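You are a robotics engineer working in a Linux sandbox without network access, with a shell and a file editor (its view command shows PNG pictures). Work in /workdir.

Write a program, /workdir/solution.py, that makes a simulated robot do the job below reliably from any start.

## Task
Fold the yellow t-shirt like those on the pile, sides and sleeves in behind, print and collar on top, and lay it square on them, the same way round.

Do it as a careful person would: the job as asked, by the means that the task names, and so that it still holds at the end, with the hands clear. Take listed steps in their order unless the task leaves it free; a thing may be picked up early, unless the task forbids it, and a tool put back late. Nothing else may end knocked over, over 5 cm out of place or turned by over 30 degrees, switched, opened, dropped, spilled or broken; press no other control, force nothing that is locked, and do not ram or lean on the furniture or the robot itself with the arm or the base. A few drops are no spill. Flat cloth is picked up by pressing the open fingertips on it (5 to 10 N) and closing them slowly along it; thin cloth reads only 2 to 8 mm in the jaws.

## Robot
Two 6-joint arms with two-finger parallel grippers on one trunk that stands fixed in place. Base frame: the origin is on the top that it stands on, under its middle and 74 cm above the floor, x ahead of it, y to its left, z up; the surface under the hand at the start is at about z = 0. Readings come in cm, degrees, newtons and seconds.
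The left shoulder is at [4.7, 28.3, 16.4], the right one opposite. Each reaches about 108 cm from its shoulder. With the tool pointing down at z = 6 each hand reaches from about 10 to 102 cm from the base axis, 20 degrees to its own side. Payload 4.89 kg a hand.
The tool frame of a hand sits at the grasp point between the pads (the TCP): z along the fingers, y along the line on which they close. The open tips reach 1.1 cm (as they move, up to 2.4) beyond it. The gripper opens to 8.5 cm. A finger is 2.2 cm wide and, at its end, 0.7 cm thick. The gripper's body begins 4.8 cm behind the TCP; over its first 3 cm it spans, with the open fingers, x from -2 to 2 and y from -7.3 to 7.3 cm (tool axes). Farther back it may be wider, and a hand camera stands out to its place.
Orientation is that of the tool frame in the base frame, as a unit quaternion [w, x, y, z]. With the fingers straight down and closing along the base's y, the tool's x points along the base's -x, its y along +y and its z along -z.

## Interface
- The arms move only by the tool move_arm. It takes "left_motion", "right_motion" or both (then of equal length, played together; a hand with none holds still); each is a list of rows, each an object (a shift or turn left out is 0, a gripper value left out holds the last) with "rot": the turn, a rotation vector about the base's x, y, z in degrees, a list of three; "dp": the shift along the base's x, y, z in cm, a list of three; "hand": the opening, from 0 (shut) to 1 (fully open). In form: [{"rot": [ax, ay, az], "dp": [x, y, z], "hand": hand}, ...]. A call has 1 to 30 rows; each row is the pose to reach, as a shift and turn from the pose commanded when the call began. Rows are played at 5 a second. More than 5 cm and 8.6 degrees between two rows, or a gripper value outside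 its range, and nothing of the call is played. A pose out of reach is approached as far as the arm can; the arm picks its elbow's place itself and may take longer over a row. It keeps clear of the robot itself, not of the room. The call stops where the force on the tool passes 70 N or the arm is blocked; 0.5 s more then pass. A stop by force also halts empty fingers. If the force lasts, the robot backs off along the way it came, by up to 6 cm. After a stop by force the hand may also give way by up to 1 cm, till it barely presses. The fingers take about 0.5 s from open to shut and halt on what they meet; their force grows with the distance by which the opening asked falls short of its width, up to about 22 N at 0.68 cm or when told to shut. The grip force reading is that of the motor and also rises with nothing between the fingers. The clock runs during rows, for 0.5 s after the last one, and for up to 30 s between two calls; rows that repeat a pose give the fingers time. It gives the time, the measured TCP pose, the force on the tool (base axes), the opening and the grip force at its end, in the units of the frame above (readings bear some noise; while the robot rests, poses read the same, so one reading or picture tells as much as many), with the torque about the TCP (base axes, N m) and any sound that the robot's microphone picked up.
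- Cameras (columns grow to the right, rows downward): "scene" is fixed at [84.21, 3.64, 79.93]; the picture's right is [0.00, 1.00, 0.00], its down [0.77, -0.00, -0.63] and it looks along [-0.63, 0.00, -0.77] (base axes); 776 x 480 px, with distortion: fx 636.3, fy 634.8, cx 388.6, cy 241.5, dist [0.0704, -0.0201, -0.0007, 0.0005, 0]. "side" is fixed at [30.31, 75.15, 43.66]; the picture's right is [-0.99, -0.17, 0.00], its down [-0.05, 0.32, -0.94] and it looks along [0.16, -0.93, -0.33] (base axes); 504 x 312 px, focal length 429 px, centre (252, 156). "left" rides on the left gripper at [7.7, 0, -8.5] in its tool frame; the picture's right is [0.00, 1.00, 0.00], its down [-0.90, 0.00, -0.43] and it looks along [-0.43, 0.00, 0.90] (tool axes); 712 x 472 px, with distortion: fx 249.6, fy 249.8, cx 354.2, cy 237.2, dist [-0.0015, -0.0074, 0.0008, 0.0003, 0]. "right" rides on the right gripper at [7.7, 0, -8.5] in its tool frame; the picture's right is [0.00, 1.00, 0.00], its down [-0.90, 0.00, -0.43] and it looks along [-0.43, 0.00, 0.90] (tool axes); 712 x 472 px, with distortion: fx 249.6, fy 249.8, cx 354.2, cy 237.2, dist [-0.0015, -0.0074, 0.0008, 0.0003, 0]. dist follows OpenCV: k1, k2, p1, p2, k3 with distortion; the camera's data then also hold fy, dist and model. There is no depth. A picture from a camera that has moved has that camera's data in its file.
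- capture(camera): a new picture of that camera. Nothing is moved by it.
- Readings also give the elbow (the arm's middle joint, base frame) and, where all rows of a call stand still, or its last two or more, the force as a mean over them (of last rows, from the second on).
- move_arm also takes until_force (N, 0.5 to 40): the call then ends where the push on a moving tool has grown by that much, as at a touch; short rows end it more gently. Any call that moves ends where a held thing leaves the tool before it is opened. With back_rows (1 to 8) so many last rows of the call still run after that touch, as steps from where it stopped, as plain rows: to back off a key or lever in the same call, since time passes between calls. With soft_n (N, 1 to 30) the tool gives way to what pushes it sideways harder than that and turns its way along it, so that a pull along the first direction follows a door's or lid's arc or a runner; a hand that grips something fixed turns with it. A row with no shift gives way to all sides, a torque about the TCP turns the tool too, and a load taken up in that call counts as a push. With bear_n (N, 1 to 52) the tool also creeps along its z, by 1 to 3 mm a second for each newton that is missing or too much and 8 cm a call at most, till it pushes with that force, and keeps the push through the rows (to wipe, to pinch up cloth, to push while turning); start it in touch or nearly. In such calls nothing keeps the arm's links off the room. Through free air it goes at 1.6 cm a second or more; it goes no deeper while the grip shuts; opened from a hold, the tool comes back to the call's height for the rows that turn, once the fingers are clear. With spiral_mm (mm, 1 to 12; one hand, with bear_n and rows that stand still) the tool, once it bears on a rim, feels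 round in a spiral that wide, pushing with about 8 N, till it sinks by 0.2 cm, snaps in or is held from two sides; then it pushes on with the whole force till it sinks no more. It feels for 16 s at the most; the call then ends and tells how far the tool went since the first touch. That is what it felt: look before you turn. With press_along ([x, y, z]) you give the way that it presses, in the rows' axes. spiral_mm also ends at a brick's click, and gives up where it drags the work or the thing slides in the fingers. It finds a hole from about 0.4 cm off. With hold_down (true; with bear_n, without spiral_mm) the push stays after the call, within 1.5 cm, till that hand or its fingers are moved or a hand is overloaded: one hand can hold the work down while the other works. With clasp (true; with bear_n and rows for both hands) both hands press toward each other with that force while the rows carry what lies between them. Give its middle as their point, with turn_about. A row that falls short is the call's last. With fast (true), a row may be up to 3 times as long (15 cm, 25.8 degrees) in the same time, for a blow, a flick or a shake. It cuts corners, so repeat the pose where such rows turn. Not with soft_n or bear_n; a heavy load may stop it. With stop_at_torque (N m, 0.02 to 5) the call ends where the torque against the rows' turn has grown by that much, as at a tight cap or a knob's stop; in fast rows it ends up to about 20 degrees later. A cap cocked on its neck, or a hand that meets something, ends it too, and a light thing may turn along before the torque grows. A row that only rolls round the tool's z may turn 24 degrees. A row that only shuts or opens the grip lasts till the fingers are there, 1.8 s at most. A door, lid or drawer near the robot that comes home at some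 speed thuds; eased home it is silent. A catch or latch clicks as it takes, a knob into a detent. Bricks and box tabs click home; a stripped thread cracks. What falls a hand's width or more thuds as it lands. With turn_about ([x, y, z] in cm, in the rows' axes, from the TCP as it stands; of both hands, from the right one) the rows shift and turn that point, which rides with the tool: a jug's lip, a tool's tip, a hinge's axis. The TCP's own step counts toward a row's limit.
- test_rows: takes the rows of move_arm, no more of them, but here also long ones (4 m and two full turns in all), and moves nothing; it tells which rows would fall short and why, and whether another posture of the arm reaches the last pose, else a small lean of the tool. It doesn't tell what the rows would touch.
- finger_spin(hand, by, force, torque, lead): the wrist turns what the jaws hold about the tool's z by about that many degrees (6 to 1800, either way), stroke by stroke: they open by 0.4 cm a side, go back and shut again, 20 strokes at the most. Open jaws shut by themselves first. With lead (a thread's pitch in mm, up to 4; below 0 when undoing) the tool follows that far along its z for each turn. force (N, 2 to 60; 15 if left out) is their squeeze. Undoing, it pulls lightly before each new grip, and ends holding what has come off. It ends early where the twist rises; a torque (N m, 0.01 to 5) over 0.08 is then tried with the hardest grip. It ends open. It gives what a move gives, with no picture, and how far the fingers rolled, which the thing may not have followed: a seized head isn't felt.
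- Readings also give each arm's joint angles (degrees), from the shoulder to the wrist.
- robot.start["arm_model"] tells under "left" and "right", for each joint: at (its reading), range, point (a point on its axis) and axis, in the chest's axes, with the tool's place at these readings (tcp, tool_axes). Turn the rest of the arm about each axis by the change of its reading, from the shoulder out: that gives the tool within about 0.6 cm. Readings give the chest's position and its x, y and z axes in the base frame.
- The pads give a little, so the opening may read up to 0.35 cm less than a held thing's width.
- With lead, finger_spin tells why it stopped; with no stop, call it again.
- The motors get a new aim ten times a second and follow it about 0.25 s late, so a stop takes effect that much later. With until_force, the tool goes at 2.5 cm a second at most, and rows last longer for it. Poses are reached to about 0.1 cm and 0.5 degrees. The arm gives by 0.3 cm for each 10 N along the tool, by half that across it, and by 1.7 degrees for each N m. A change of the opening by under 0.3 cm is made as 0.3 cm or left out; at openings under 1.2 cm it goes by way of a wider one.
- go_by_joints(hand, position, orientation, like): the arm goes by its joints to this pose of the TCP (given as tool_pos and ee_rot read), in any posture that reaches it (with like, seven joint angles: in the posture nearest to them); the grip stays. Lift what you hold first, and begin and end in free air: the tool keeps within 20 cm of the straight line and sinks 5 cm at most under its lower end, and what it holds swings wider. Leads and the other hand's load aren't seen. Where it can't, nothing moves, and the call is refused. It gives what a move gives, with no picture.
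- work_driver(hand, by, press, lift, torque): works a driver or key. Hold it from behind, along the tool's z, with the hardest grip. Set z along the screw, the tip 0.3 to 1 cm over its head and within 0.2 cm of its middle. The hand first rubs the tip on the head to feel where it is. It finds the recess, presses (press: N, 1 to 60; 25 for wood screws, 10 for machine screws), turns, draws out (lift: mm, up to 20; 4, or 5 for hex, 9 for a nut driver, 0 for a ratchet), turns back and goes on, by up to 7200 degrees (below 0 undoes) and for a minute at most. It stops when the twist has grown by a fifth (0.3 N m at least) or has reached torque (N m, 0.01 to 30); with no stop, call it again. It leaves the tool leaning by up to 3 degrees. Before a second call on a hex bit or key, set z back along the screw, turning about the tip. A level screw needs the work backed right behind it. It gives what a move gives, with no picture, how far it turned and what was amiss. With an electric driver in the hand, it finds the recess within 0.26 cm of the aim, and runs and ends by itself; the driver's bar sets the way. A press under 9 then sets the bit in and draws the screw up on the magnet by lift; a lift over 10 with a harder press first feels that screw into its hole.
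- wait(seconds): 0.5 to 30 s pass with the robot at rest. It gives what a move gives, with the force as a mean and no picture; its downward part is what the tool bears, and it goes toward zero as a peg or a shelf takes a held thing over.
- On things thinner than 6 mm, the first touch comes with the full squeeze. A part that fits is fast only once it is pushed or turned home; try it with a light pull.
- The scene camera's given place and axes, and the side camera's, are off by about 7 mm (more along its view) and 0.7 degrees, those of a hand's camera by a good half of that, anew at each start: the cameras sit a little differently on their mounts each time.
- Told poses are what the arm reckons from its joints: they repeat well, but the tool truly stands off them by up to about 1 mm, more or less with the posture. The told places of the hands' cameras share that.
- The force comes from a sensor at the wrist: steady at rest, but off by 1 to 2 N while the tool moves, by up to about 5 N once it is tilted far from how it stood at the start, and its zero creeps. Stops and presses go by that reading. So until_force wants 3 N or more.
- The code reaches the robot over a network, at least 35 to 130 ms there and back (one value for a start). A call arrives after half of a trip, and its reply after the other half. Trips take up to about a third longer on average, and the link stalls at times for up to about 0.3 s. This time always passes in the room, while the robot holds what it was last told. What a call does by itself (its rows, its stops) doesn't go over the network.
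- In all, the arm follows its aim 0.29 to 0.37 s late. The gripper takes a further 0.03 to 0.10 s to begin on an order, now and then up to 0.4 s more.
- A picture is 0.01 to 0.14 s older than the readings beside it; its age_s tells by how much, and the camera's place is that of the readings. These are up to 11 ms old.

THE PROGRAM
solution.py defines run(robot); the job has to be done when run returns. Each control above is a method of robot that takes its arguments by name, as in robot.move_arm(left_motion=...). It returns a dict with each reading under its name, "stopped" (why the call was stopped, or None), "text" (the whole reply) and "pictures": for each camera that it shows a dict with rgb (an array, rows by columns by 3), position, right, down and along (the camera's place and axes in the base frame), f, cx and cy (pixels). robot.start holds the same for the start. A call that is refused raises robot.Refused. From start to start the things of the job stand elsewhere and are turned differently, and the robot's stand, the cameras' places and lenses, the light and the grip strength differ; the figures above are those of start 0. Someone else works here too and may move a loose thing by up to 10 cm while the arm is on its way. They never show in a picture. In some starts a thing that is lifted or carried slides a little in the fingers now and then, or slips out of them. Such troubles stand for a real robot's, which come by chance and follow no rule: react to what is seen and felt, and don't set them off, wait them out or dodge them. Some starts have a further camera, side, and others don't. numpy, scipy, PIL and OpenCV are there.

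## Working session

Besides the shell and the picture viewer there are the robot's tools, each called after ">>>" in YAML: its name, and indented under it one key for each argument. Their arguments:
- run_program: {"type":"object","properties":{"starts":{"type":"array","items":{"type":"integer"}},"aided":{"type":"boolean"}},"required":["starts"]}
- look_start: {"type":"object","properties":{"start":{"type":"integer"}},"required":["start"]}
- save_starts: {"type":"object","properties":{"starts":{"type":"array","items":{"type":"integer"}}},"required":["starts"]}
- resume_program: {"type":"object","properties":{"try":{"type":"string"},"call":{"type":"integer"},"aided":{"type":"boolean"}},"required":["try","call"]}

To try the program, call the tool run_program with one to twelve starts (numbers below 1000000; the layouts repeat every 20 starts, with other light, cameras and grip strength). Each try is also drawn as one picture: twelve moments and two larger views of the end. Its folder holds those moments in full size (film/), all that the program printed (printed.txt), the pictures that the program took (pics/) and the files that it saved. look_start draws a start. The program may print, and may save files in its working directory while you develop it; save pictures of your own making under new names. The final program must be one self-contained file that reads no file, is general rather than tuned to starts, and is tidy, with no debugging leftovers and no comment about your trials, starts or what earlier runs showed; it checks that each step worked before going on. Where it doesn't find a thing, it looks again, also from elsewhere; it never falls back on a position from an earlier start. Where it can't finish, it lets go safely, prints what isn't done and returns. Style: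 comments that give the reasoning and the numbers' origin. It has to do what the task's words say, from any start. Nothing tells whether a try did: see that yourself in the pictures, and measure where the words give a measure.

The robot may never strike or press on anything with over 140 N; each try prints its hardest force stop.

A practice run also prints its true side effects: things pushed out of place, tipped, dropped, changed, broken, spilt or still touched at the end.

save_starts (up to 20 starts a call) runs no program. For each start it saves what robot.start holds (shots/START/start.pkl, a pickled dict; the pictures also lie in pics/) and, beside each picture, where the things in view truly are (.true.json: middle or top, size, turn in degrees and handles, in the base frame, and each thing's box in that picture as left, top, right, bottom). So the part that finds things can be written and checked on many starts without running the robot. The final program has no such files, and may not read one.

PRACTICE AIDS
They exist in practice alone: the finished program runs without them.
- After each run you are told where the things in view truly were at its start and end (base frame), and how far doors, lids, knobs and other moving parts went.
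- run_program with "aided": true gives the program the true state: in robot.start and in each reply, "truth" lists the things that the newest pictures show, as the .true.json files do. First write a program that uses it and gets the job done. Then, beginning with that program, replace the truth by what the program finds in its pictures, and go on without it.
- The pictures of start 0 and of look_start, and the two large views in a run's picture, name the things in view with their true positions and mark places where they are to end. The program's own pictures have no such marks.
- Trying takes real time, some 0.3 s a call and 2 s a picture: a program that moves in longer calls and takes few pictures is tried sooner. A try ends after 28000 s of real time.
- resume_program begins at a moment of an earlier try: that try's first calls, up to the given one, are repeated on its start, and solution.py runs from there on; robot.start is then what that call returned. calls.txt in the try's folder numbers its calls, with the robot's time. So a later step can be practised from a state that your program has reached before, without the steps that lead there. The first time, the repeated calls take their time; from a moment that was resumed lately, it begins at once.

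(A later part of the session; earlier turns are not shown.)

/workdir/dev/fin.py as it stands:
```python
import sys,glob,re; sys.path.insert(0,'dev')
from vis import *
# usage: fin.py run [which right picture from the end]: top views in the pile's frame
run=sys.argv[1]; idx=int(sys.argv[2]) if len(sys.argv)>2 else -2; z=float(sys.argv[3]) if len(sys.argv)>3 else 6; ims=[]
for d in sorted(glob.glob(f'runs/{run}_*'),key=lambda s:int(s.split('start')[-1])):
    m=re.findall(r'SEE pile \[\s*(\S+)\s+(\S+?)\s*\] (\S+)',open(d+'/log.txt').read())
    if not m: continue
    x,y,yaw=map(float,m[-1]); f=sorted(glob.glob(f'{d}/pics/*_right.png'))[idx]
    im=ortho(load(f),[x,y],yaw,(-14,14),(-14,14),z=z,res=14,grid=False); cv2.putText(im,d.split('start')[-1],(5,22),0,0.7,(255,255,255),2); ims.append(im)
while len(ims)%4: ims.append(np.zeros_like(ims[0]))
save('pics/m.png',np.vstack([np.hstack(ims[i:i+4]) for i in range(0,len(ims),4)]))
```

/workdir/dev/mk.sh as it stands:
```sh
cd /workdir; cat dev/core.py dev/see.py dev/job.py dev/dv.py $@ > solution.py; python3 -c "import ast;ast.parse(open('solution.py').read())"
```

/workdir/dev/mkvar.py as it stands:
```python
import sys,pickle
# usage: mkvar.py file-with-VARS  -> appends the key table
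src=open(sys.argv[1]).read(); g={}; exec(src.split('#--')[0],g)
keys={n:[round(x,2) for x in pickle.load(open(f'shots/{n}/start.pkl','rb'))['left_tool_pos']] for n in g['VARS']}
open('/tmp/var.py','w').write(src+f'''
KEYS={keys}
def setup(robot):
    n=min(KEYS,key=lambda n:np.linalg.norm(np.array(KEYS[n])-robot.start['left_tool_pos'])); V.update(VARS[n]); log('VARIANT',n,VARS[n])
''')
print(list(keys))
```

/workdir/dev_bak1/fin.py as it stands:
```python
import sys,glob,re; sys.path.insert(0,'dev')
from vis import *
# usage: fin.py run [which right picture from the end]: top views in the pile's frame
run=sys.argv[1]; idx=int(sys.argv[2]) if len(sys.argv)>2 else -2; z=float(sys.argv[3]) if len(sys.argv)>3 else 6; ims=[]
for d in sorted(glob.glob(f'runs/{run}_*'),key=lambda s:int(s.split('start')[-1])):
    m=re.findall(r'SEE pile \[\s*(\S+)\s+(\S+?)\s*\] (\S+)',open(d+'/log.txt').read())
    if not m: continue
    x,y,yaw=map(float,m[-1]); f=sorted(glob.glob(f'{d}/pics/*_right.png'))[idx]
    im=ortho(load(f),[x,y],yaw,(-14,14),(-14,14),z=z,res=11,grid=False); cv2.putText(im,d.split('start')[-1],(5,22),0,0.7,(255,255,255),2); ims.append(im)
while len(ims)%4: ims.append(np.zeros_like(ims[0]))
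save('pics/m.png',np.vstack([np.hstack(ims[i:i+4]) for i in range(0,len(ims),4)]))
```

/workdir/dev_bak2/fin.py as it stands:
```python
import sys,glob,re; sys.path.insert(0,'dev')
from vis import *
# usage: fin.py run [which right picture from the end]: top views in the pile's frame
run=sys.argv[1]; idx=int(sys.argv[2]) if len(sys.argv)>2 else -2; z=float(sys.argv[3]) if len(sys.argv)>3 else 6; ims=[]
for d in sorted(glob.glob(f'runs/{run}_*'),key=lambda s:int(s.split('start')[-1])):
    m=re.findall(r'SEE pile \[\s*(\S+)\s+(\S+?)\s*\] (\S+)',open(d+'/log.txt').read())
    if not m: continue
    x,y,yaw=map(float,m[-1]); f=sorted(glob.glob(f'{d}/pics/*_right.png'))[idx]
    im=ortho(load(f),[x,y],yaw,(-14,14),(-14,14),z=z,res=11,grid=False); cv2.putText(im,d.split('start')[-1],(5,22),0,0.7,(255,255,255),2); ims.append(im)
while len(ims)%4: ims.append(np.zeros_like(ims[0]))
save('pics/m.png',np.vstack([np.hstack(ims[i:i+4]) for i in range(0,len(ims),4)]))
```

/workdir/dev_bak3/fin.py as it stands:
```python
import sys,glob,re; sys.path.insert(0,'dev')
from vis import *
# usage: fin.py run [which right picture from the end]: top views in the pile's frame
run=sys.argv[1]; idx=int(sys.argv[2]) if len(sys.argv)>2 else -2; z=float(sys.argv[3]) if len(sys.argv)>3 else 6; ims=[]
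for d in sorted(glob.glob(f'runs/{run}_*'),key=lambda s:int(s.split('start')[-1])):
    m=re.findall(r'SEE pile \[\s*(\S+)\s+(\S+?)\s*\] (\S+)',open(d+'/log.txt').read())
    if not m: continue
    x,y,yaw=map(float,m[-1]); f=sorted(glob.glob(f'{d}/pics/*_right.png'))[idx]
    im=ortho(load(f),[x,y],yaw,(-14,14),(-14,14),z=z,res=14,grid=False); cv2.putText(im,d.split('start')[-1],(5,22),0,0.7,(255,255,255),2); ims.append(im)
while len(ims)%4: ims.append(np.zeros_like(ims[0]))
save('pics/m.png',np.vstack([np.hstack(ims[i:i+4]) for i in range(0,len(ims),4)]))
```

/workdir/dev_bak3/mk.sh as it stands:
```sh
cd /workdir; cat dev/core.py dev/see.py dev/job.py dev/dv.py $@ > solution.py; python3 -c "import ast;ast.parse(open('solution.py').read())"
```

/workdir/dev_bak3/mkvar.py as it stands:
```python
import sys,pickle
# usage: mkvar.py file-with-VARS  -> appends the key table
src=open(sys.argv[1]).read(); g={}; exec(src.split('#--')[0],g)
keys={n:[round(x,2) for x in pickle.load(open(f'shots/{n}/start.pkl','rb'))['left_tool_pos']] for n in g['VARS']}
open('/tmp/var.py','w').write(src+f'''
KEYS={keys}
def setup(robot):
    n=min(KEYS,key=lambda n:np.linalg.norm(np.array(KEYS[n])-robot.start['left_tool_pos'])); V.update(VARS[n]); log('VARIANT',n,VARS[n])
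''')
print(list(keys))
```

>>> run_program:
  starts: [4,24,44,64,84,104,124,144,164,304,324,344]
  aided: true

```text
start 4: the program ran to its end; ended at 366 s after 145 calls; force stops 0; side effects: none; picture: runs/045_start4/film.png
truly, at the start (base frame, cm): yellow t-shirt middle [25.2, 6.8, 0.2], its own corners (two of the hem, then the upper outer ends) [[0.8, 14.1, 0.2], [24.8, 32.3, 0.3], [49.6, 12.7, 0.3], [12.9, -15.1, 0.3]], the middle of its top edge [36.0, -7.5, 0.2], 100% lying open; silk primula pot middle [82.6, 20.4, 6.5], turned -135.0 degrees
truly, at the end (base frame, cm): yellow t-shirt middle [-17.5, -9.0, 5.7], its own corners (two of the hem, then the upper outer ends) [[-7.7, -9.5, 5.9], [-12.3, -14.7, 6.7], [-14.3, -5.0, 6.2], [-17.0, -13.3, 5.3]], the middle of its top edge [-10.3, -12.6, 7.2], 22% lying open; folded yellow t-shirt middle [-16.3, -8.8, 3.0], turned -116.0 degrees; folded yellow t-shirt middle [-15.8, -9.4, 1.0], turned -118.0 degrees
The shirt lies folded on the pile.

start 24: the program ran to its end; ended at 420 s after 144 calls; force stops 0; side effects: none; picture: runs/045_start24/film.png
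truly, at the start (base frame, cm): yellow t-shirt middle [25.2, 6.8, 0.2], its own corners (two of the hem, then the upper outer ends) [[0.8, 14.1, 0.2], [24.8, 32.3, 0.3], [49.6, 12.7, 0.3], [12.9, -15.1, 0.3]], the middle of its top edge [36.0, -7.5, 0.2], 100% lying open
truly, at the end (base frame, cm): yellow t-shirt middle [-17.0, -8.6, 5.6], its own corners (two of the hem, then the upper outer ends) [[-8.1, -9.5, 5.6], [-11.3, -16.7, 6.2], [-14.1, -5.5, 5.8], [-15.7, -13.1, 5.7]], the middle of its top edge [-9.3, -12.3, 5.5], 25% lying open; folded yellow t-shirt middle [-16.3, -8.8, 3.0], turned -116.0 degrees; folded yellow t-shirt middle [-15.8, -9.4, 1.0], turned -118.0 degrees
The shirt lies folded on the pile.

start 44: the program ran to its end; ended at 416 s after 146 calls; force stops 0; side effects: none; picture: runs/045_start44/film.png
truly, at the start (base frame, cm): yellow t-shirt middle [25.2, 6.8, 0.2], its own corners (two of the hem, then the upper outer ends) [[0.8, 14.1, 0.2], [24.8, 32.3, 0.3], [49.6, 12.7, 0.3], [12.9, -15.1, 0.3]], the middle of its top edge [36.0, -7.5, 0.2], 100% lying open; silk primula pot middle [82.6, 20.4, 6.5], turned -135.0 degrees
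truly, at the end (base frame, cm): yellow t-shirt middle [-16.7, -9.1, 5.9], its own corners (two of the hem, then the upper outer ends) [[-7.2, -8.6, 5.7], [-10.2, -16.5, 5.8], [-13.3, -5.1, 7.1], [-16.5, -13.5, 5.7]], the middle of its top edge [-10.2, -13.2, 6.8], 22% lying open; folded yellow t-shirt middle [-16.3, -8.8, 3.0], turned -116.0 degrees; folded yellow t-shirt middle [-15.8, -9.4, 1.0], turned -118.0 degrees
The shirt lies folded on the pile.

start 64: the program ran to its end; ended at 355 s after 137 calls; force stops 0; side effects: none; picture: runs/045_start64/film.png
truly, at the start (base frame, cm): yellow t-shirt middle [25.2, 6.8, 0.2], its own corners (two of the hem, then the upper outer ends) [[0.8, 14.1, 0.2], [24.8, 32.3, 0.3], [49.6, 12.7, 0.3], [12.9, -15.1, 0.3]], the middle of its top edge [36.0, -7.5, 0.2], 100% lying open
truly, at the end (base frame, cm): yellow t-shirt middle [-16.7, -9.0, 5.7], its own corners (two of the hem, then the upper outer ends) [[-8.6, -10.3, 5.9], [-10.4, -15.3, 6.0], [-13.3, -5.9, 6.4], [-16.1, -13.4, 5.5]], the middle of its top edge [-9.8, -12.6, 5.4], 24% lying open; folded yellow t-shirt middle [-16.2, -8.8, 3.0], turned -116.0 degrees; folded yellow t-shirt middle [-15.8, -9.4, 1.0], turned -118.0 degrees
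The shirt lies folded on the pile.

start 84: the program ran to its end; ended at 395 s after 146 calls; force stops 0; side effects: none; picture: runs/045_start84/film.png
truly, at the start (base frame, cm): yellow t-shirt middle [25.2, 6.8, 0.2], its own corners (two of the hem, then the upper outer ends) [[0.8, 14.1, 0.2], [24.8, 32.3, 0.3], [49.6, 12.7, 0.3], [12.9, -15.1, 0.3]], the middle of its top edge [36.0, -7.5, 0.2], 100% lying open
truly, at the end (base frame, cm): yellow t-shirt middle [-17.2, -8.6, 5.9], its own corners (two of the hem, then the upper outer ends) [[-7.6, -8.5, 5.9], [-11.1, -16.0, 5.0], [-13.9, -5.7, 7.4], [-15.2, -12.4, 5.6]], the middle of its top edge [-9.6, -11.0, 5.6], 23% lying open; folded yellow t-shirt middle [-16.3, -8.8, 3.0], turned -116.0 degrees; folded yellow t-shirt middle [-15.8, -9.4, 1.0], turned -118.0 degrees
The shirt lies folded on the pile.

start 104: the program ran to its end; ended at 405 s after 145 calls; force stops 0; side effects: none; picture: runs/045_start104/film.png
truly, at the start (base frame, cm): yellow t-shirt middle [25.2, 6.8, 0.2], its own corners (two of the hem, then the upper outer ends) [[0.8, 14.1, 0.2], [24.8, 32.3, 0.3], [49.6, 12.7, 0.3], [12.9, -15.1, 0.3]], the middle of its top edge [36.0, -7.5, 0.2], 100% lying open; silk primula pot middle [82.6, 20.4, 6.5], turned -135.0 degrees
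truly, at the end (base frame, cm): yellow t-shirt middle [-16.8, -8.8, 5.7], its own corners (two of the hem, then the upper outer ends) [[-9.1, -10.2, 7.0], [-10.3, -14.2, 6.4], [-13.0, -5.4, 6.5], [-16.9, -13.6, 5.3]], the middle of its top edge [-8.5, -13.2, 6.2], 24% lying open; folded yellow t-shirt middle [-16.3, -8.8, 3.0], turned -116.0 degrees; folded yellow t-shirt middle [-15.8, -9.4, 1.0], turned -118.0 degrees
The shirt lies folded on the pile.

start 124: the program ran to its end; ended at 376 s after 143 calls; force stops 0; side effects: none; picture: runs/045_start124/film.png
truly, at the start (base frame, cm): yellow t-shirt middle [25.2, 6.8, 0.2], its own corners (two of the hem, then the upper outer ends) [[0.8, 14.1, 0.2], [24.8, 32.3, 0.3], [49.6, 12.7, 0.3], [12.9, -15.1, 0.3]], the middle of its top edge [36.0, -7.5, 0.2], 100% lying open
truly, at the end (base frame, cm): yellow t-shirt middle [-17.4, -8.5, 5.7], its own corners (two of the hem, then the upper outer ends) [[-8.3, -9.6, 6.2], [-11.6, -16.6, 5.3], [-14.9, -6.0, 6.3], [-17.1, -13.3, 5.7]], the middle of its top edge [-9.1, -12.3, 7.1], 24% lying open; folded yellow t-shirt middle [-16.3, -8.8, 3.0], turned -116.0 degrees; folded yellow t-shirt middle [-15.8, -9.4, 1.0], turned -118.0 degrees
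The shirt lies folded on the pile.

start 144: the program ran to its end; ended at 385 s after 153 calls; force stops 0; side effects: none; picture: runs/045_start144/film.png
truly, at the start (base frame, cm): yellow t-shirt middle [25.2, 6.8, 0.2], its own corners (two of the hem, then the upper outer ends) [[0.8, 14.1, 0.2], [24.8, 32.3, 0.3], [49.6, 12.7, 0.3], [12.9, -15.1, 0.3]], the middle of its top edge [36.0, -7.5, 0.2], 100% lying open
truly, at the end (base frame, cm): yellow t-shirt middle [-16.7, -8.8, 5.6], its own corners (two of the hem, then the upper outer ends) [[-7.6, -10.2, 6.6], [-11.7, -16.2, 6.3], [-13.7, -3.9, 5.8], [-16.2, -14.1, 5.3]], the middle of its top edge [-10.3, -14.5, 7.5], 23% lying open; folded yellow t-shirt middle [-16.3, -8.8, 3.0], turned -116.0 degrees; folded yellow t-shirt middle [-15.8, -9.4, 1.0], turned -118.0 degrees
The shirt lies folded on the pile.

start 164: the program ran to its end; ended at 372 s after 145 calls; force stops 0; side effects: none; picture: runs/045_start164/film.png
truly, at the start (base frame, cm): yellow t-shirt middle [25.2, 6.8, 0.2], its own corners (two of the hem, then the upper outer ends) [[0.8, 14.1, 0.2], [24.8, 32.3, 0.3], [49.6, 12.7, 0.3], [12.9, -15.1, 0.3]], the middle of its top edge [36.0, -7.5, 0.2], 100% lying open; silk primula pot middle [82.6, 20.4, 6.5], turned -135.0 degrees
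truly, at the end (base frame, cm): yellow t-shirt middle [-16.8, -8.9, 5.7], its own corners (two of the hem, then the upper outer ends) [[-8.4, -9.1, 5.2], [-11.3, -14.8, 6.2], [-13.6, -5.2, 5.8], [-17.1, -11.7, 6.2]], the middle of its top edge [-10.0, -13.0, 4.7], 23% lying open; folded yellow t-shirt middle [-16.3, -8.8, 3.0], turned -116.0 degrees; folded yellow t-shirt middle [-15.8, -9.4, 1.0], turned -118.0 degrees
The shirt lies folded on the pile.

start 304: the program ran to its end; ended at 345 s after 130 calls; force stops 0; side effects: none; picture: runs/045_start304/film.png
truly, at the start (base frame, cm): yellow t-shirt middle [25.2, 6.8, 0.2], its own corners (two of the hem, then the upper outer ends) [[0.8, 14.1, 0.2], [24.8, 32.3, 0.3], [49.6, 12.7, 0.3], [12.9, -15.1, 0.3]], the middle of its top edge [36.0, -7.5, 0.2], 100% lying open; silk primula pot middle [82.6, 20.4, 6.5], turned -135.0 degrees
truly, at the end (base frame, cm): yellow t-shirt middle [-16.8, -9.1, 5.7], its own corners (two of the hem, then the upper outer ends) [[-8.9, -9.7, 6.2], [-11.9, -15.2, 6.7], [-14.6, -7.6, 6.3], [-15.4, -13.2, 5.3]], the middle of its top edge [-10.1, -13.1, 5.0], 24% lying open; folded yellow t-shirt middle [-16.3, -8.8, 3.0], turned -116.0 degrees; folded yellow t-shirt middle [-15.8, -9.4, 1.0], turned -118.0 degrees
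The shirt lies folded on the pile.

start 324: the program ran to its end; ended at 379 s after 144 calls; force stops 0; side effects: none; picture: runs/045_start324/film.png
truly, at the start (base frame, cm): yellow t-shirt middle [25.2, 6.8, 0.2], its own corners (two of the hem, then the upper outer ends) [[0.8, 14.1, 0.2], [24.8, 32.3, 0.3], [49.6, 12.7, 0.3], [12.9, -15.1, 0.3]], the middle of its top edge [36.0, -7.5, 0.2], 100% lying open
truly, at the end (base frame, cm): yellow t-shirt middle [-16.7, -8.8, 5.6], its own corners (two of the hem, then the upper outer ends) [[-7.1, -9.9, 7.0], [-10.4, -15.7, 5.9], [-13.7, -5.6, 6.4], [-16.7, -14.2, 5.6]], the middle of its top edge [-9.6, -12.9, 6.5], 23% lying open; folded yellow t-shirt middle [-16.2, -8.9, 3.0], turned -116.0 degrees; folded yellow t-shirt middle [-15.8, -9.4, 1.0], turned -118.0 degrees
The shirt lies folded on the pile.

start 344: the program ran to its end; ended at 383 s after 144 calls; force stops 0; side effects: none; picture: runs/045_start344/film.png
truly, at the start (base frame, cm): yellow t-shirt middle [25.2, 6.8, 0.2], its own corners (two of the hem, then the upper outer ends) [[0.8, 14.1, 0.2], [24.8, 32.3, 0.3], [49.6, 12.7, 0.3], [12.9, -15.1, 0.3]], the middle of its top edge [36.0, -7.5, 0.2], 100% lying open; silk primula pot middle [82.6, 20.4, 6.5], turned -135.0 degrees
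truly, at the end (base frame, cm): yellow t-shirt middle [-16.9, -8.9, 5.8], its own corners (two of the hem, then the upper outer ends) [[-6.5, -8.6, 4.5], [-10.6, -16.2, 5.8], [-14.1, -5.8, 6.1], [-16.8, -13.4, 6.3]], the middle of its top edge [-9.7, -12.5, 4.6], 24% lying open; folded yellow t-shirt middle [-16.3, -8.8, 3.0], turned -116.0 degrees; folded yellow t-shirt middle [-15.8, -9.4, 1.0], turned -118.0 degrees
The shirt lies folded on the pile.
```

```bash
cd /workdir; python3 dev/fin.py 045 -1 5.5; for d in runs/045_*; do echo $d $(grep VARIANT $d/log.txt) $(grep "SEE shirt_on" $d/log.txt | tail -1); grep -A1 "SEE shirt_on" $d/log.txt | tail -1; done
```

```text
runs/045_start104 VARIANT 104 {'bite': 6.0} SEE shirt_on_the_pile [-15.94 -9.16] -25.49 18.21 16.54 0.18 0.95 1.0
      true own [6.6 2.  7. ] [ 7.3 -2.1  6.4] [1.  4.7 6.5] [ 1.  -4.4  5.3] neck [ 8.5 -0.4  6.2] c [-0.9 -0.   5.7] top 8.2
runs/045_start124 VARIANT 124 {'runin': 1.5} SEE shirt_on_the_pile [-16.51 -8.88] -25.98 17.6 16.73 0.43 0.95 1.0
      true own [7.7 3.  6.2] [ 7.8 -4.8  5.3] [0.2 3.3 6.3] [ 1.4 -4.2  5.7] neck [8.2 0.2 7.1] c [-1.  -0.   5.7] top 8.8
runs/045_start144 VARIANT 144 {'pat': 2} SEE shirt_on_the_pile [-16.32 -9.16] -28.6 17.49 15.95 0.57 0.97 1.0
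      true own [8.2 3.3 6.6] [ 7.4 -4.   6.3] [-0.2  5.9  5.8] [ 2.5 -4.3  5.3] neck [ 7.8 -1.8  7.5] c [-0.5  0.1  5.6] top 8.6
runs/045_start164 VARIANT 164 {'bite': 5.5, 'zig': 1.5, 'part': 2.4, 'low': 0.6} SEE shirt_on_the_pile [-16.43 -9.07] -25.07 17.37 16.26 0.8 0.96 1.0
      true own [7.3 3.4 5.2] [ 7.1 -3.   6.2] [0.9 4.7 5.8] [ 0.5 -2.7  6.2] neck [ 7.5 -0.8  4.7] c [-0.4 -0.   5.7] top 8.6
runs/045_start24 VARIANT 24 {'low': 0.6} SEE shirt_on_the_pile [-16.31 -8.65] -24.7 17.42 17.07 0.85 0.95 0.91
      true own [7.8 2.7 5.6] [ 7.9 -5.2  6.2] [0.7 3.8 5.8] [ 2.4 -3.8  5.7] neck [ 7.9 -0.4  5.5] c [-0.7 -0.2  5.6] top 8.1
runs/045_start304 VARIANT 304 {'zig': 2.2, 'low': 0.6} SEE shirt_on_the_pile [-16.45 -9.26] -26.71 17.39 16.81 0.37 0.94 0.98
      true own [6.9 3.  6.2] [ 6.7 -3.3  6.7] [0.9 2.3 6.3] [ 2.7 -3.1  5.3] neck [ 7.4 -0.6  5. ] c [-0.4 -0.   5.7] top 8.6
runs/045_start324 VARIANT 324 {'bite': 6.0, 'part': 2.6, 'low': 0.6} SEE shirt_on_the_pile [-16.15 -9.11] -26.65 17.62 16.19 0.31 0.96 1.0
      true own [8.4 3.4 7. ] [ 8.1 -3.3  5.9] [0.6 4.2 6.4] [ 1.8 -4.8  5.6] neck [ 7.6 -0.4  6.5] c [-0.6  0.   5.6] top 8.4
runs/045_start344 VARIANT 344 {'part': 1.2, 'zig': 1.5} SEE shirt_on_the_pile [-16.51 -9.1 ] -27.24 17.28 16.81 0.63 0.95 1.0
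      true own [8.7 5.  4.5] [ 8.5 -3.6  5.8] [0.6 4.  6.1] [ 1.7 -4.   6.3] neck [7.6 0.1 4.6] c [-0.4 -0.   5.8] top 8.8
runs/045_start4 VARIANT 4 {} SEE shirt_on_the_pile [-16.98 -9.38] -27.57 16.94 16.32 0.45 0.95 1.0
      true own [8.3 4.2 5.9] [ 6.6 -2.5  6.7] [0.3 5.1 6.2] [ 1.8 -3.5  5.3] neck [7.4 0.2 7.2] c [-0.6  0.1  5.7] top 9.3
runs/045_start44 VARIANT 44 {'bite': 5.5} SEE shirt_on_the_pile [-16.24 -9.37] -26.84 17.36 16.02 0.55 0.95 1.0
      true own [7.7 4.8 5.7] [ 8.6 -3.6  5.8] [0.7 5.1 7.1] [ 1.6 -3.8  5.7] neck [ 7.1 -0.7  6.8] c [-0.5  0.   5.9] top 9.2
runs/045_start64 VARIANT 64 {'zig': 1.5, 'low': 0.8} SEE shirt_on_the_pile [-16.36 -9.14] -25.95 17.39 16.87 0.43 0.95 0.99
      true own [7.5 2.4 5.9] [ 8.1 -2.9  6. ] [1.3 4.3 6.4] [ 2.1 -3.7  5.5] neck [ 7.4 -0.2  5.4] c [-0.4 -0.   5.7] top 8.5
runs/045_start84 VARIANT 84 {'part': 2.4, 'low': 0.8} SEE shirt_on_the_pile [-16.61 -8.67] -23.22 17.83 16.21 0.57 0.94 0.98
      true own [8.2 3.7 5.9] [ 7.9 -4.6  5. ] [1.3 3.8 7.4] [ 2.8 -2.9  5.6] neck [7.4 0.6 5.6] c [-0.6 -0.2  5.9] top 9.0
```

View /workdir/pics/m.png

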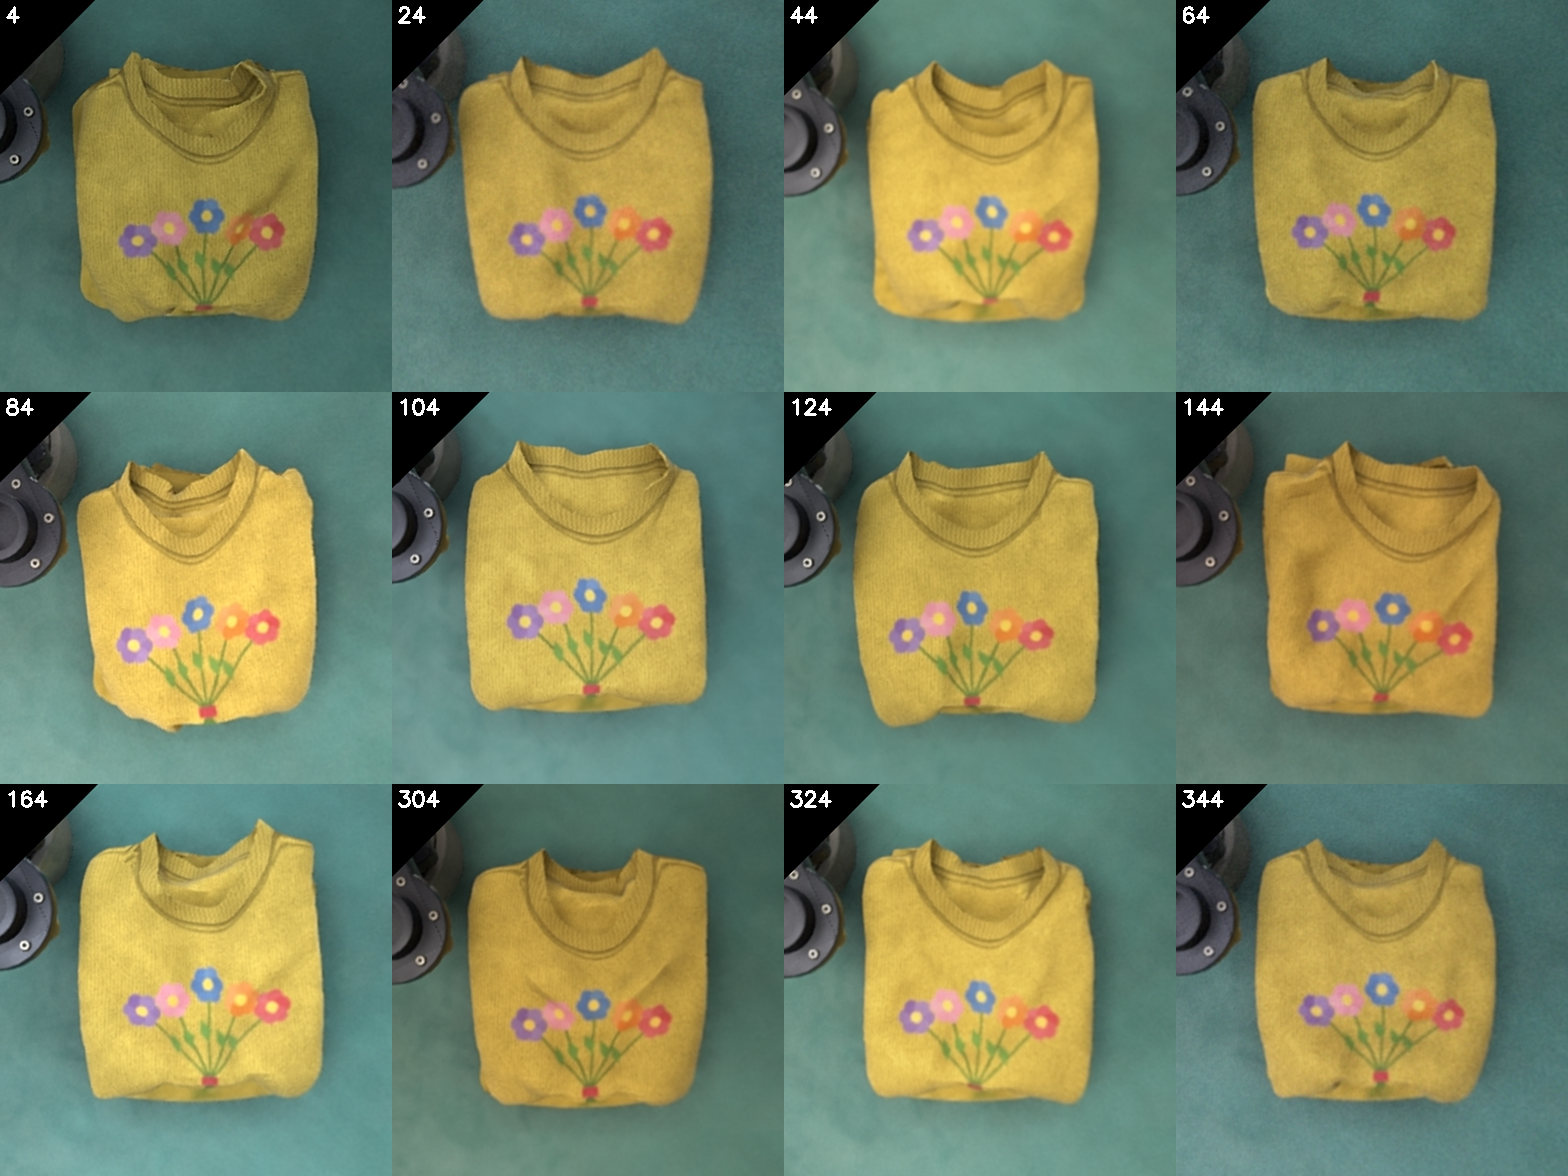

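```bash
cd /workdir && python3 - <<'E'
s=open('dev/v4.py').read()
head,tail=s.split('#--\n')
head='''V=dict(wide=0,hl=1.2,hr=1.2,zig=0,pat=0,bite=6.,part=1.8,runin=0,low=1.2)
A,B,C,D=dict(),dict(low=0.7),dict(zig=1.5,low=0.7),dict(bite=6.8,low=0.9)
VARS={4:A,24:A,44:A,64:B,84:B,104:B,124:C,144:C,164:C,304:D,324:D,344:D}
del A,B,C,D
'''
open('dev/v5.py','w').write(head+'#--\n'+tail)
E
python3 dev/mkvar.py dev/v5.py; sh dev/mk.sh /tmp/var.py; python3 -c "import solution"; rm -f log.txt
```

```text
[4, 24, 44, 64, 84, 104, 124, 144, 164, 304, 324, 344]
```

>>> run_program:
  starts: [4,24,44,64,84,104,124,144,164,304,324,344]
  aided: true

```text
start 4: the program ran to its end; ended at 393 s after 144 calls; force stops 0; side effects: none; picture: runs/046_start4/film.png
truly, at the start (base frame, cm): yellow t-shirt middle [25.2, 6.8, 0.2], its own corners (two of the hem, then the upper outer ends) [[0.8, 14.1, 0.2], [24.8, 32.3, 0.3], [49.6, 12.7, 0.3], [12.9, -15.1, 0.3]], the middle of its top edge [36.0, -7.5, 0.2], 100% lying open; silk primula pot middle [82.6, 20.4, 6.5], turned -135.0 degrees
truly, at the end (base frame, cm): yellow t-shirt middle [-16.9, -9.1, 5.9], its own corners (two of the hem, then the upper outer ends) [[-7.8, -10.1, 6.6], [-10.6, -15.4, 6.0], [-14.0, -5.9, 6.6], [-16.9, -13.5, 5.0]], the middle of its top edge [-9.0, -12.6, 7.8], 23% lying open; folded yellow t-shirt middle [-16.3, -8.8, 3.0], turned -116.0 degrees; folded yellow t-shirt middle [-15.8, -9.4, 1.0], turned -118.0 degrees
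The shirt lies folded on the pile.

start 24: the program ran to its end; ended at 373 s after 130 calls; force stops 0; side effects: none; picture: runs/046_start24/film.png
truly, at the start (base frame, cm): yellow t-shirt middle [25.2, 6.8, 0.2], its own corners (two of the hem, then the upper outer ends) [[0.8, 14.1, 0.2], [24.8, 32.3, 0.3], [49.6, 12.7, 0.3], [12.9, -15.1, 0.3]], the middle of its top edge [36.0, -7.5, 0.2], 100% lying open
truly, at the end (base frame, cm): yellow t-shirt middle [-16.5, -8.7, 5.8], its own corners (two of the hem, then the upper outer ends) [[-8.4, -9.7, 6.3], [-10.3, -14.0, 6.2], [-13.2, -7.1, 5.6], [-16.2, -13.1, 5.5]], the middle of its top edge [-9.9, -12.6, 5.5], 24% lying open; folded yellow t-shirt middle [-16.3, -8.8, 3.0], turned -116.0 degrees; folded yellow t-shirt middle [-15.8, -9.4, 1.0], turned -118.0 degrees
The shirt lies folded on the pile.

start 44: the program ran to its end; ended at 398 s after 147 calls; force stops 0; side effects: none; picture: runs/046_start44/film.png
truly, at the start (base frame, cm): yellow t-shirt middle [25.2, 6.8, 0.2], its own corners (two of the hem, then the upper outer ends) [[0.8, 14.1, 0.2], [24.8, 32.3, 0.3], [49.6, 12.7, 0.3], [12.9, -15.1, 0.3]], the middle of its top edge [36.0, -7.5, 0.2], 100% lying open; silk primula pot middle [82.6, 20.4, 6.5], turned -135.0 degrees
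truly, at the end (base frame, cm): yellow t-shirt middle [-16.7, -8.9, 5.9], its own corners (two of the hem, then the upper outer ends) [[-7.1, -9.1, 5.4], [-11.7, -17.2, 4.9], [-12.8, -6.5, 6.6], [-15.4, -13.3, 5.8]], the middle of its top edge [-9.9, -13.2, 6.7], 23% lying open; folded yellow t-shirt middle [-16.3, -8.8, 3.0], turned -116.0 degrees; folded yellow t-shirt middle [-15.8, -9.4, 1.0], turned -118.0 degrees
The shirt lies folded on the pile.

start 64: the program ran to its end; ended at 367 s after 136 calls; force stops 0; side effects: none; picture: runs/046_start64/film.png
truly, at the start (base frame, cm): yellow t-shirt middle [25.2, 6.8, 0.2], its own corners (two of the hem, then the upper outer ends) [[0.8, 14.1, 0.2], [24.8, 32.3, 0.3], [49.6, 12.7, 0.3], [12.9, -15.1, 0.3]], the middle of its top edge [36.0, -7.5, 0.2], 100% lying open
truly, at the end (base frame, cm): yellow t-shirt middle [-16.6, -9.0, 5.6], its own corners (two of the hem, then the upper outer ends) [[-8.6, -10.4, 6.0], [-10.7, -14.8, 5.0], [-13.0, -5.0, 6.2], [-16.3, -14.0, 5.5]], the middle of its top edge [-9.4, -12.2, 5.0], 23% lying open; folded yellow t-shirt middle [-16.2, -8.8, 3.0], turned -116.0 degrees; folded yellow t-shirt middle [-15.8, -9.4, 1.0], turned -118.0 degrees
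The shirt lies folded on the pile.

start 84: the program ran to its end; ended at 360 s after 130 calls; force stops 0; side effects: none; picture: runs/046_start84/film.png
truly, at the start (base frame, cm): yellow t-shirt middle [25.2, 6.8, 0.2], its own corners (two of the hem, then the upper outer ends) [[0.8, 14.1, 0.2], [24.8, 32.3, 0.3], [49.6, 12.7, 0.3], [12.9, -15.1, 0.3]], the middle of its top edge [36.0, -7.5, 0.2], 100% lying open
truly, at the end (base frame, cm): yellow t-shirt middle [-16.9, -8.6, 5.7], its own corners (two of the hem, then the upper outer ends) [[-9.2, -9.8, 5.9], [-11.7, -14.9, 6.4], [-13.5, -6.3, 6.2], [-16.2, -12.1, 5.6]], the middle of its top edge [-10.8, -12.4, 4.9], 24% lying open; folded yellow t-shirt middle [-16.3, -8.8, 3.0], turned -116.0 degrees; folded yellow t-shirt middle [-15.8, -9.3, 1.0], turned -118.0 degrees
The shirt lies folded on the pile.

start 104: the program ran to its end; ended at 401 s after 146 calls; force stops 0; side effects: none; picture: runs/046_start104/film.png
truly, at the start (base frame, cm): yellow t-shirt middle [25.2, 6.8, 0.2], its own corners (two of the hem, then the upper outer ends) [[0.8, 14.1, 0.2], [24.8, 32.3, 0.3], [49.6, 12.7, 0.3], [12.9, -15.1, 0.3]], the middle of its top edge [36.0, -7.5, 0.2], 100% lying open; silk primula pot middle [82.6, 20.4, 6.5], turned -135.0 degrees
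truly, at the end (base frame, cm): yellow t-shirt middle [-17.0, -8.4, 5.7], its own corners (two of the hem, then the upper outer ends) [[-8.9, -9.4, 5.7], [-11.8, -16.9, 5.4], [-13.5, -5.8, 5.5], [-17.3, -10.8, 5.6]], the middle of its top edge [-10.2, -12.4, 4.3], 24% lying open; folded yellow t-shirt middle [-16.3, -8.8, 3.0], turned -116.0 degrees; folded yellow t-shirt middle [-15.8, -9.4, 1.0], turned -118.0 degrees
The shirt lies folded on the pile.

start 124: the program ran to its end; ended at 383 s after 145 calls; force stops 0; side effects: none; picture: runs/046_start124/film.png
truly, at the start (base frame, cm): yellow t-shirt middle [25.2, 6.8, 0.2], its own corners (two of the hem, then the upper outer ends) [[0.8, 14.1, 0.2], [24.8, 32.3, 0.3], [49.6, 12.7, 0.3], [12.9, -15.1, 0.3]], the middle of its top edge [36.0, -7.5, 0.2], 100% lying open
truly, at the end (base frame, cm): yellow t-shirt middle [-17.2, -8.6, 5.7], its own corners (two of the hem, then the upper outer ends) [[-8.3, -9.7, 6.4], [-11.1, -15.2, 6.2], [-14.0, -5.4, 6.1], [-16.5, -13.5, 6.0]], the middle of its top edge [-9.4, -12.2, 5.9], 24% lying open; folded yellow t-shirt middle [-16.3, -8.8, 3.0], turned -116.0 degrees; folded yellow t-shirt middle [-15.8, -9.4, 1.0], turned -118.0 degrees
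The shirt lies folded on the pile.

start 144: the program ran to its end; ended at 377 s after 146 calls; force stops 0; side effects: none; picture: runs/046_start144/film.png
truly, at the start (base frame, cm): yellow t-shirt middle [25.2, 6.8, 0.2], its own corners (two of the hem, then the upper outer ends) [[0.8, 14.1, 0.2], [24.8, 32.3, 0.3], [49.6, 12.7, 0.3], [12.9, -15.1, 0.3]], the middle of its top edge [36.0, -7.5, 0.2], 100% lying open
truly, at the end (base frame, cm): yellow t-shirt middle [-16.7, -8.9, 5.6], its own corners (two of the hem, then the upper outer ends) [[-7.4, -9.8, 6.1], [-10.6, -15.2, 6.0], [-13.0, -5.4, 6.5], [-16.2, -14.1, 5.1]], the middle of its top edge [-9.5, -13.4, 5.3], 24% lying open; folded yellow t-shirt middle [-16.3, -8.8, 3.0], turned -116.0 degrees; folded yellow t-shirt middle [-15.8, -9.4, 1.0], turned -118.0 degrees
The shirt lies folded on the pile.

start 164: the program ran to its end; ended at 373 s after 130 calls; force stops 0; side effects: none; picture: runs/046_start164/film.png
truly, at the start (base frame, cm): yellow t-shirt middle [25.2, 6.8, 0.2], its own corners (two of the hem, then the upper outer ends) [[0.8, 14.1, 0.2], [24.8, 32.3, 0.3], [49.6, 12.7, 0.3], [12.9, -15.1, 0.3]], the middle of its top edge [36.0, -7.5, 0.2], 100% lying open; silk primula pot middle [82.6, 20.4, 6.5], turned -135.0 degrees
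truly, at the end (base frame, cm): yellow t-shirt middle [-16.5, -8.8, 5.8], its own corners (two of the hem, then the upper outer ends) [[-8.3, -10.5, 6.0], [-10.3, -15.1, 7.1], [-13.3, -6.1, 6.3], [-15.4, -12.5, 5.4]], the middle of its top edge [-9.0, -13.4, 7.7], 24% lying open; folded yellow t-shirt middle [-16.3, -8.8, 3.0], turned -116.0 degrees; folded yellow t-shirt middle [-15.8, -9.4, 1.0], turned -118.0 degrees
The shirt lies folded on the pile.

start 304: the program ran to its end; ended at 384 s after 142 calls; force stops 0; side effects: none; picture: runs/046_start304/film.png
truly, at the start (base frame, cm): yellow t-shirt middle [25.2, 6.8, 0.2], its own corners (two of the hem, then the upper outer ends) [[0.8, 14.1, 0.2], [24.8, 32.3, 0.3], [49.6, 12.7, 0.3], [12.9, -15.1, 0.3]], the middle of its top edge [36.0, -7.5, 0.2], 100% lying open; silk primula pot middle [82.6, 20.4, 6.5], turned -135.0 degrees
truly, at the end (base frame, cm): yellow t-shirt middle [-16.6, -9.2, 5.8], its own corners (two of the hem, then the upper outer ends) [[-7.9, -9.2, 5.3], [-11.3, -16.2, 5.6], [-13.2, -7.0, 5.8], [-15.3, -13.1, 5.2]], the middle of its top edge [-10.5, -12.4, 4.7], 23% lying open; folded yellow t-shirt middle [-16.3, -8.8, 3.0], turned -116.0 degrees; folded yellow t-shirt middle [-15.8, -9.4, 1.0], turned -118.0 degrees
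The shirt lies folded on the pile.

start 324: the program ran to its end; ended at 364 s after 144 calls; force stops 0; side effects: none; picture: runs/046_start324/film.png
truly, at the start (base frame, cm): yellow t-shirt middle [25.2, 6.8, 0.2], its own corners (two of the hem, then the upper outer ends) [[0.8, 14.1, 0.2], [24.8, 32.3, 0.3], [49.6, 12.7, 0.3], [12.9, -15.1, 0.3]], the middle of its top edge [36.0, -7.5, 0.2], 100% lying open
truly, at the end (base frame, cm): yellow t-shirt middle [-16.4, -8.9, 5.9], its own corners (two of the hem, then the upper outer ends) [[-8.4, -9.9, 6.0], [-9.9, -14.5, 7.0], [-14.4, -5.7, 6.5], [-15.4, -12.9, 5.4]], the middle of its top edge [-10.2, -12.7, 7.8], 22% lying open; folded yellow t-shirt middle [-16.3, -8.8, 3.0], turned -116.0 degrees; folded yellow t-shirt middle [-15.8, -9.4, 1.0], turned -118.0 degrees
The shirt lies folded on the pile.

start 344: the program ran to its end; ended at 389 s after 148 calls; force stops 0; side effects: none; picture: runs/046_start344/film.png
truly, at the start (base frame, cm): yellow t-shirt middle [25.2, 6.8, 0.2], its own corners (two of the hem, then the upper outer ends) [[0.8, 14.1, 0.2], [24.8, 32.3, 0.3], [49.6, 12.7, 0.3], [12.9, -15.1, 0.3]], the middle of its top edge [36.0, -7.5, 0.2], 100% lying open; silk primula pot middle [82.6, 20.4, 6.5], turned -135.0 degrees
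truly, at the end (base frame, cm): yellow t-shirt middle [-16.8, -8.9, 6.0], its own corners (two of the hem, then the upper outer ends) [[-8.7, -11.0, 6.0], [-12.3, -14.8, 6.5], [-17.0, -14.4, 6.3], [-16.6, -14.1, 6.1]], the middle of its top edge [-10.1, -13.6, 6.5], 20% lying open; folded yellow t-shirt middle [-16.3, -8.8, 3.0], turned -116.0 degrees; folded yellow t-shirt middle [-15.8, -9.4, 1.0], turned -118.0 degrees
The shirt lies folded on the pile.
```

```bash
cd /workdir; python3 dev/fin.py 046 -1 5.5; for d in $(ls -d runs/046_* | sort -t t -k3 -n); do echo $d $(grep "SEE shirt_on" $d/log.txt | tail -1 | cut -c24-) $(grep -A1 "SEE shirt_on" $d/log.txt | tail -1 | sed 's/.*neck//'); done
```

```text
runs/046_start4 e [-16.48 -9.41] -26.23 17.59 16.88 0.18 0.94 1.0 [8.1 0.4 7.8] c [-0.5 0.1 5.9] top 9.0
runs/046_start24 e [-16.12 -8.7 ] -27.64 17.39 17.1 0.48 0.95 0.95 [ 7.3 -0.6 5.5] c [-0.3 -0.2 5.8] top 8.7
runs/046_start44 e [-16.25 -9.15] -28.5 16.95 16.92 0.78 0.94 1.0 [ 7.5 -0.5 6.7] c [-0.5 0. 5.9] top 8.9
runs/046_start64 e [-16.18 -9.08] -25.92 17.52 16.12 0.51 0.95 1.0 [7.5 0.2 5. ] c [-0.4 -0.1 5.6] top 8.4
runs/046_start84 e [-16.43 -8.68] -25.87 17.07 17.6 0.71 0.95 0.95 [ 6.7 -0.9 4.9] c [-0.5 -0.1 5.7] top 8.7
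runs/046_start104 e [-16.44 -8.64] -26.4 17.17 17.0 0.55 0.96 0.98 [ 7.3 -0.6 4.3] c [-0.6 -0. 5.7] top 8.9
runs/046_start124 e [-16.48 -8.86] -26.89 17.59 16.64 0.47 0.94 1.0 [7.8 0.2 5.9] c [-0.8 -0.1 5.7] top 9.0
runs/046_start144 e [-16.09 -9.1 ] -28.2 17.87 16.2 0.47 0.96 1.0 [ 7.8 -0.7 5.3] c [-0.6 -0.1 5.6] top 8.3
runs/046_start164 e [-16.04 -8.8 ] -25.56 17.74 16.65 0.17 0.93 0.98 [ 8.3 -1.1 7.7] c [-0.4 -0.2 5.8] top 9.3
runs/046_start304 e [-16.61 -9.2 ] -26.86 17.12 17.27 0.66 0.94 0.96 [ 6.9 -0.1 4.7] c [0. 0. 5.8] top 9.1
runs/046_start324 e [-16.32 -9.07] -27.54 17.22 16.82 0.29 0.93 1.0 [ 7.1 -0.4 7.8] c [-0.2 0.1 5.9] top 9.0
runs/046_start344 e [-16.53 -8.82] -25.1 17.09 15.6 0.45 0.95 1.0 [ 7.9 -1.6 6.5] c [-0.2 -0.2 6. ] top 9.0
```

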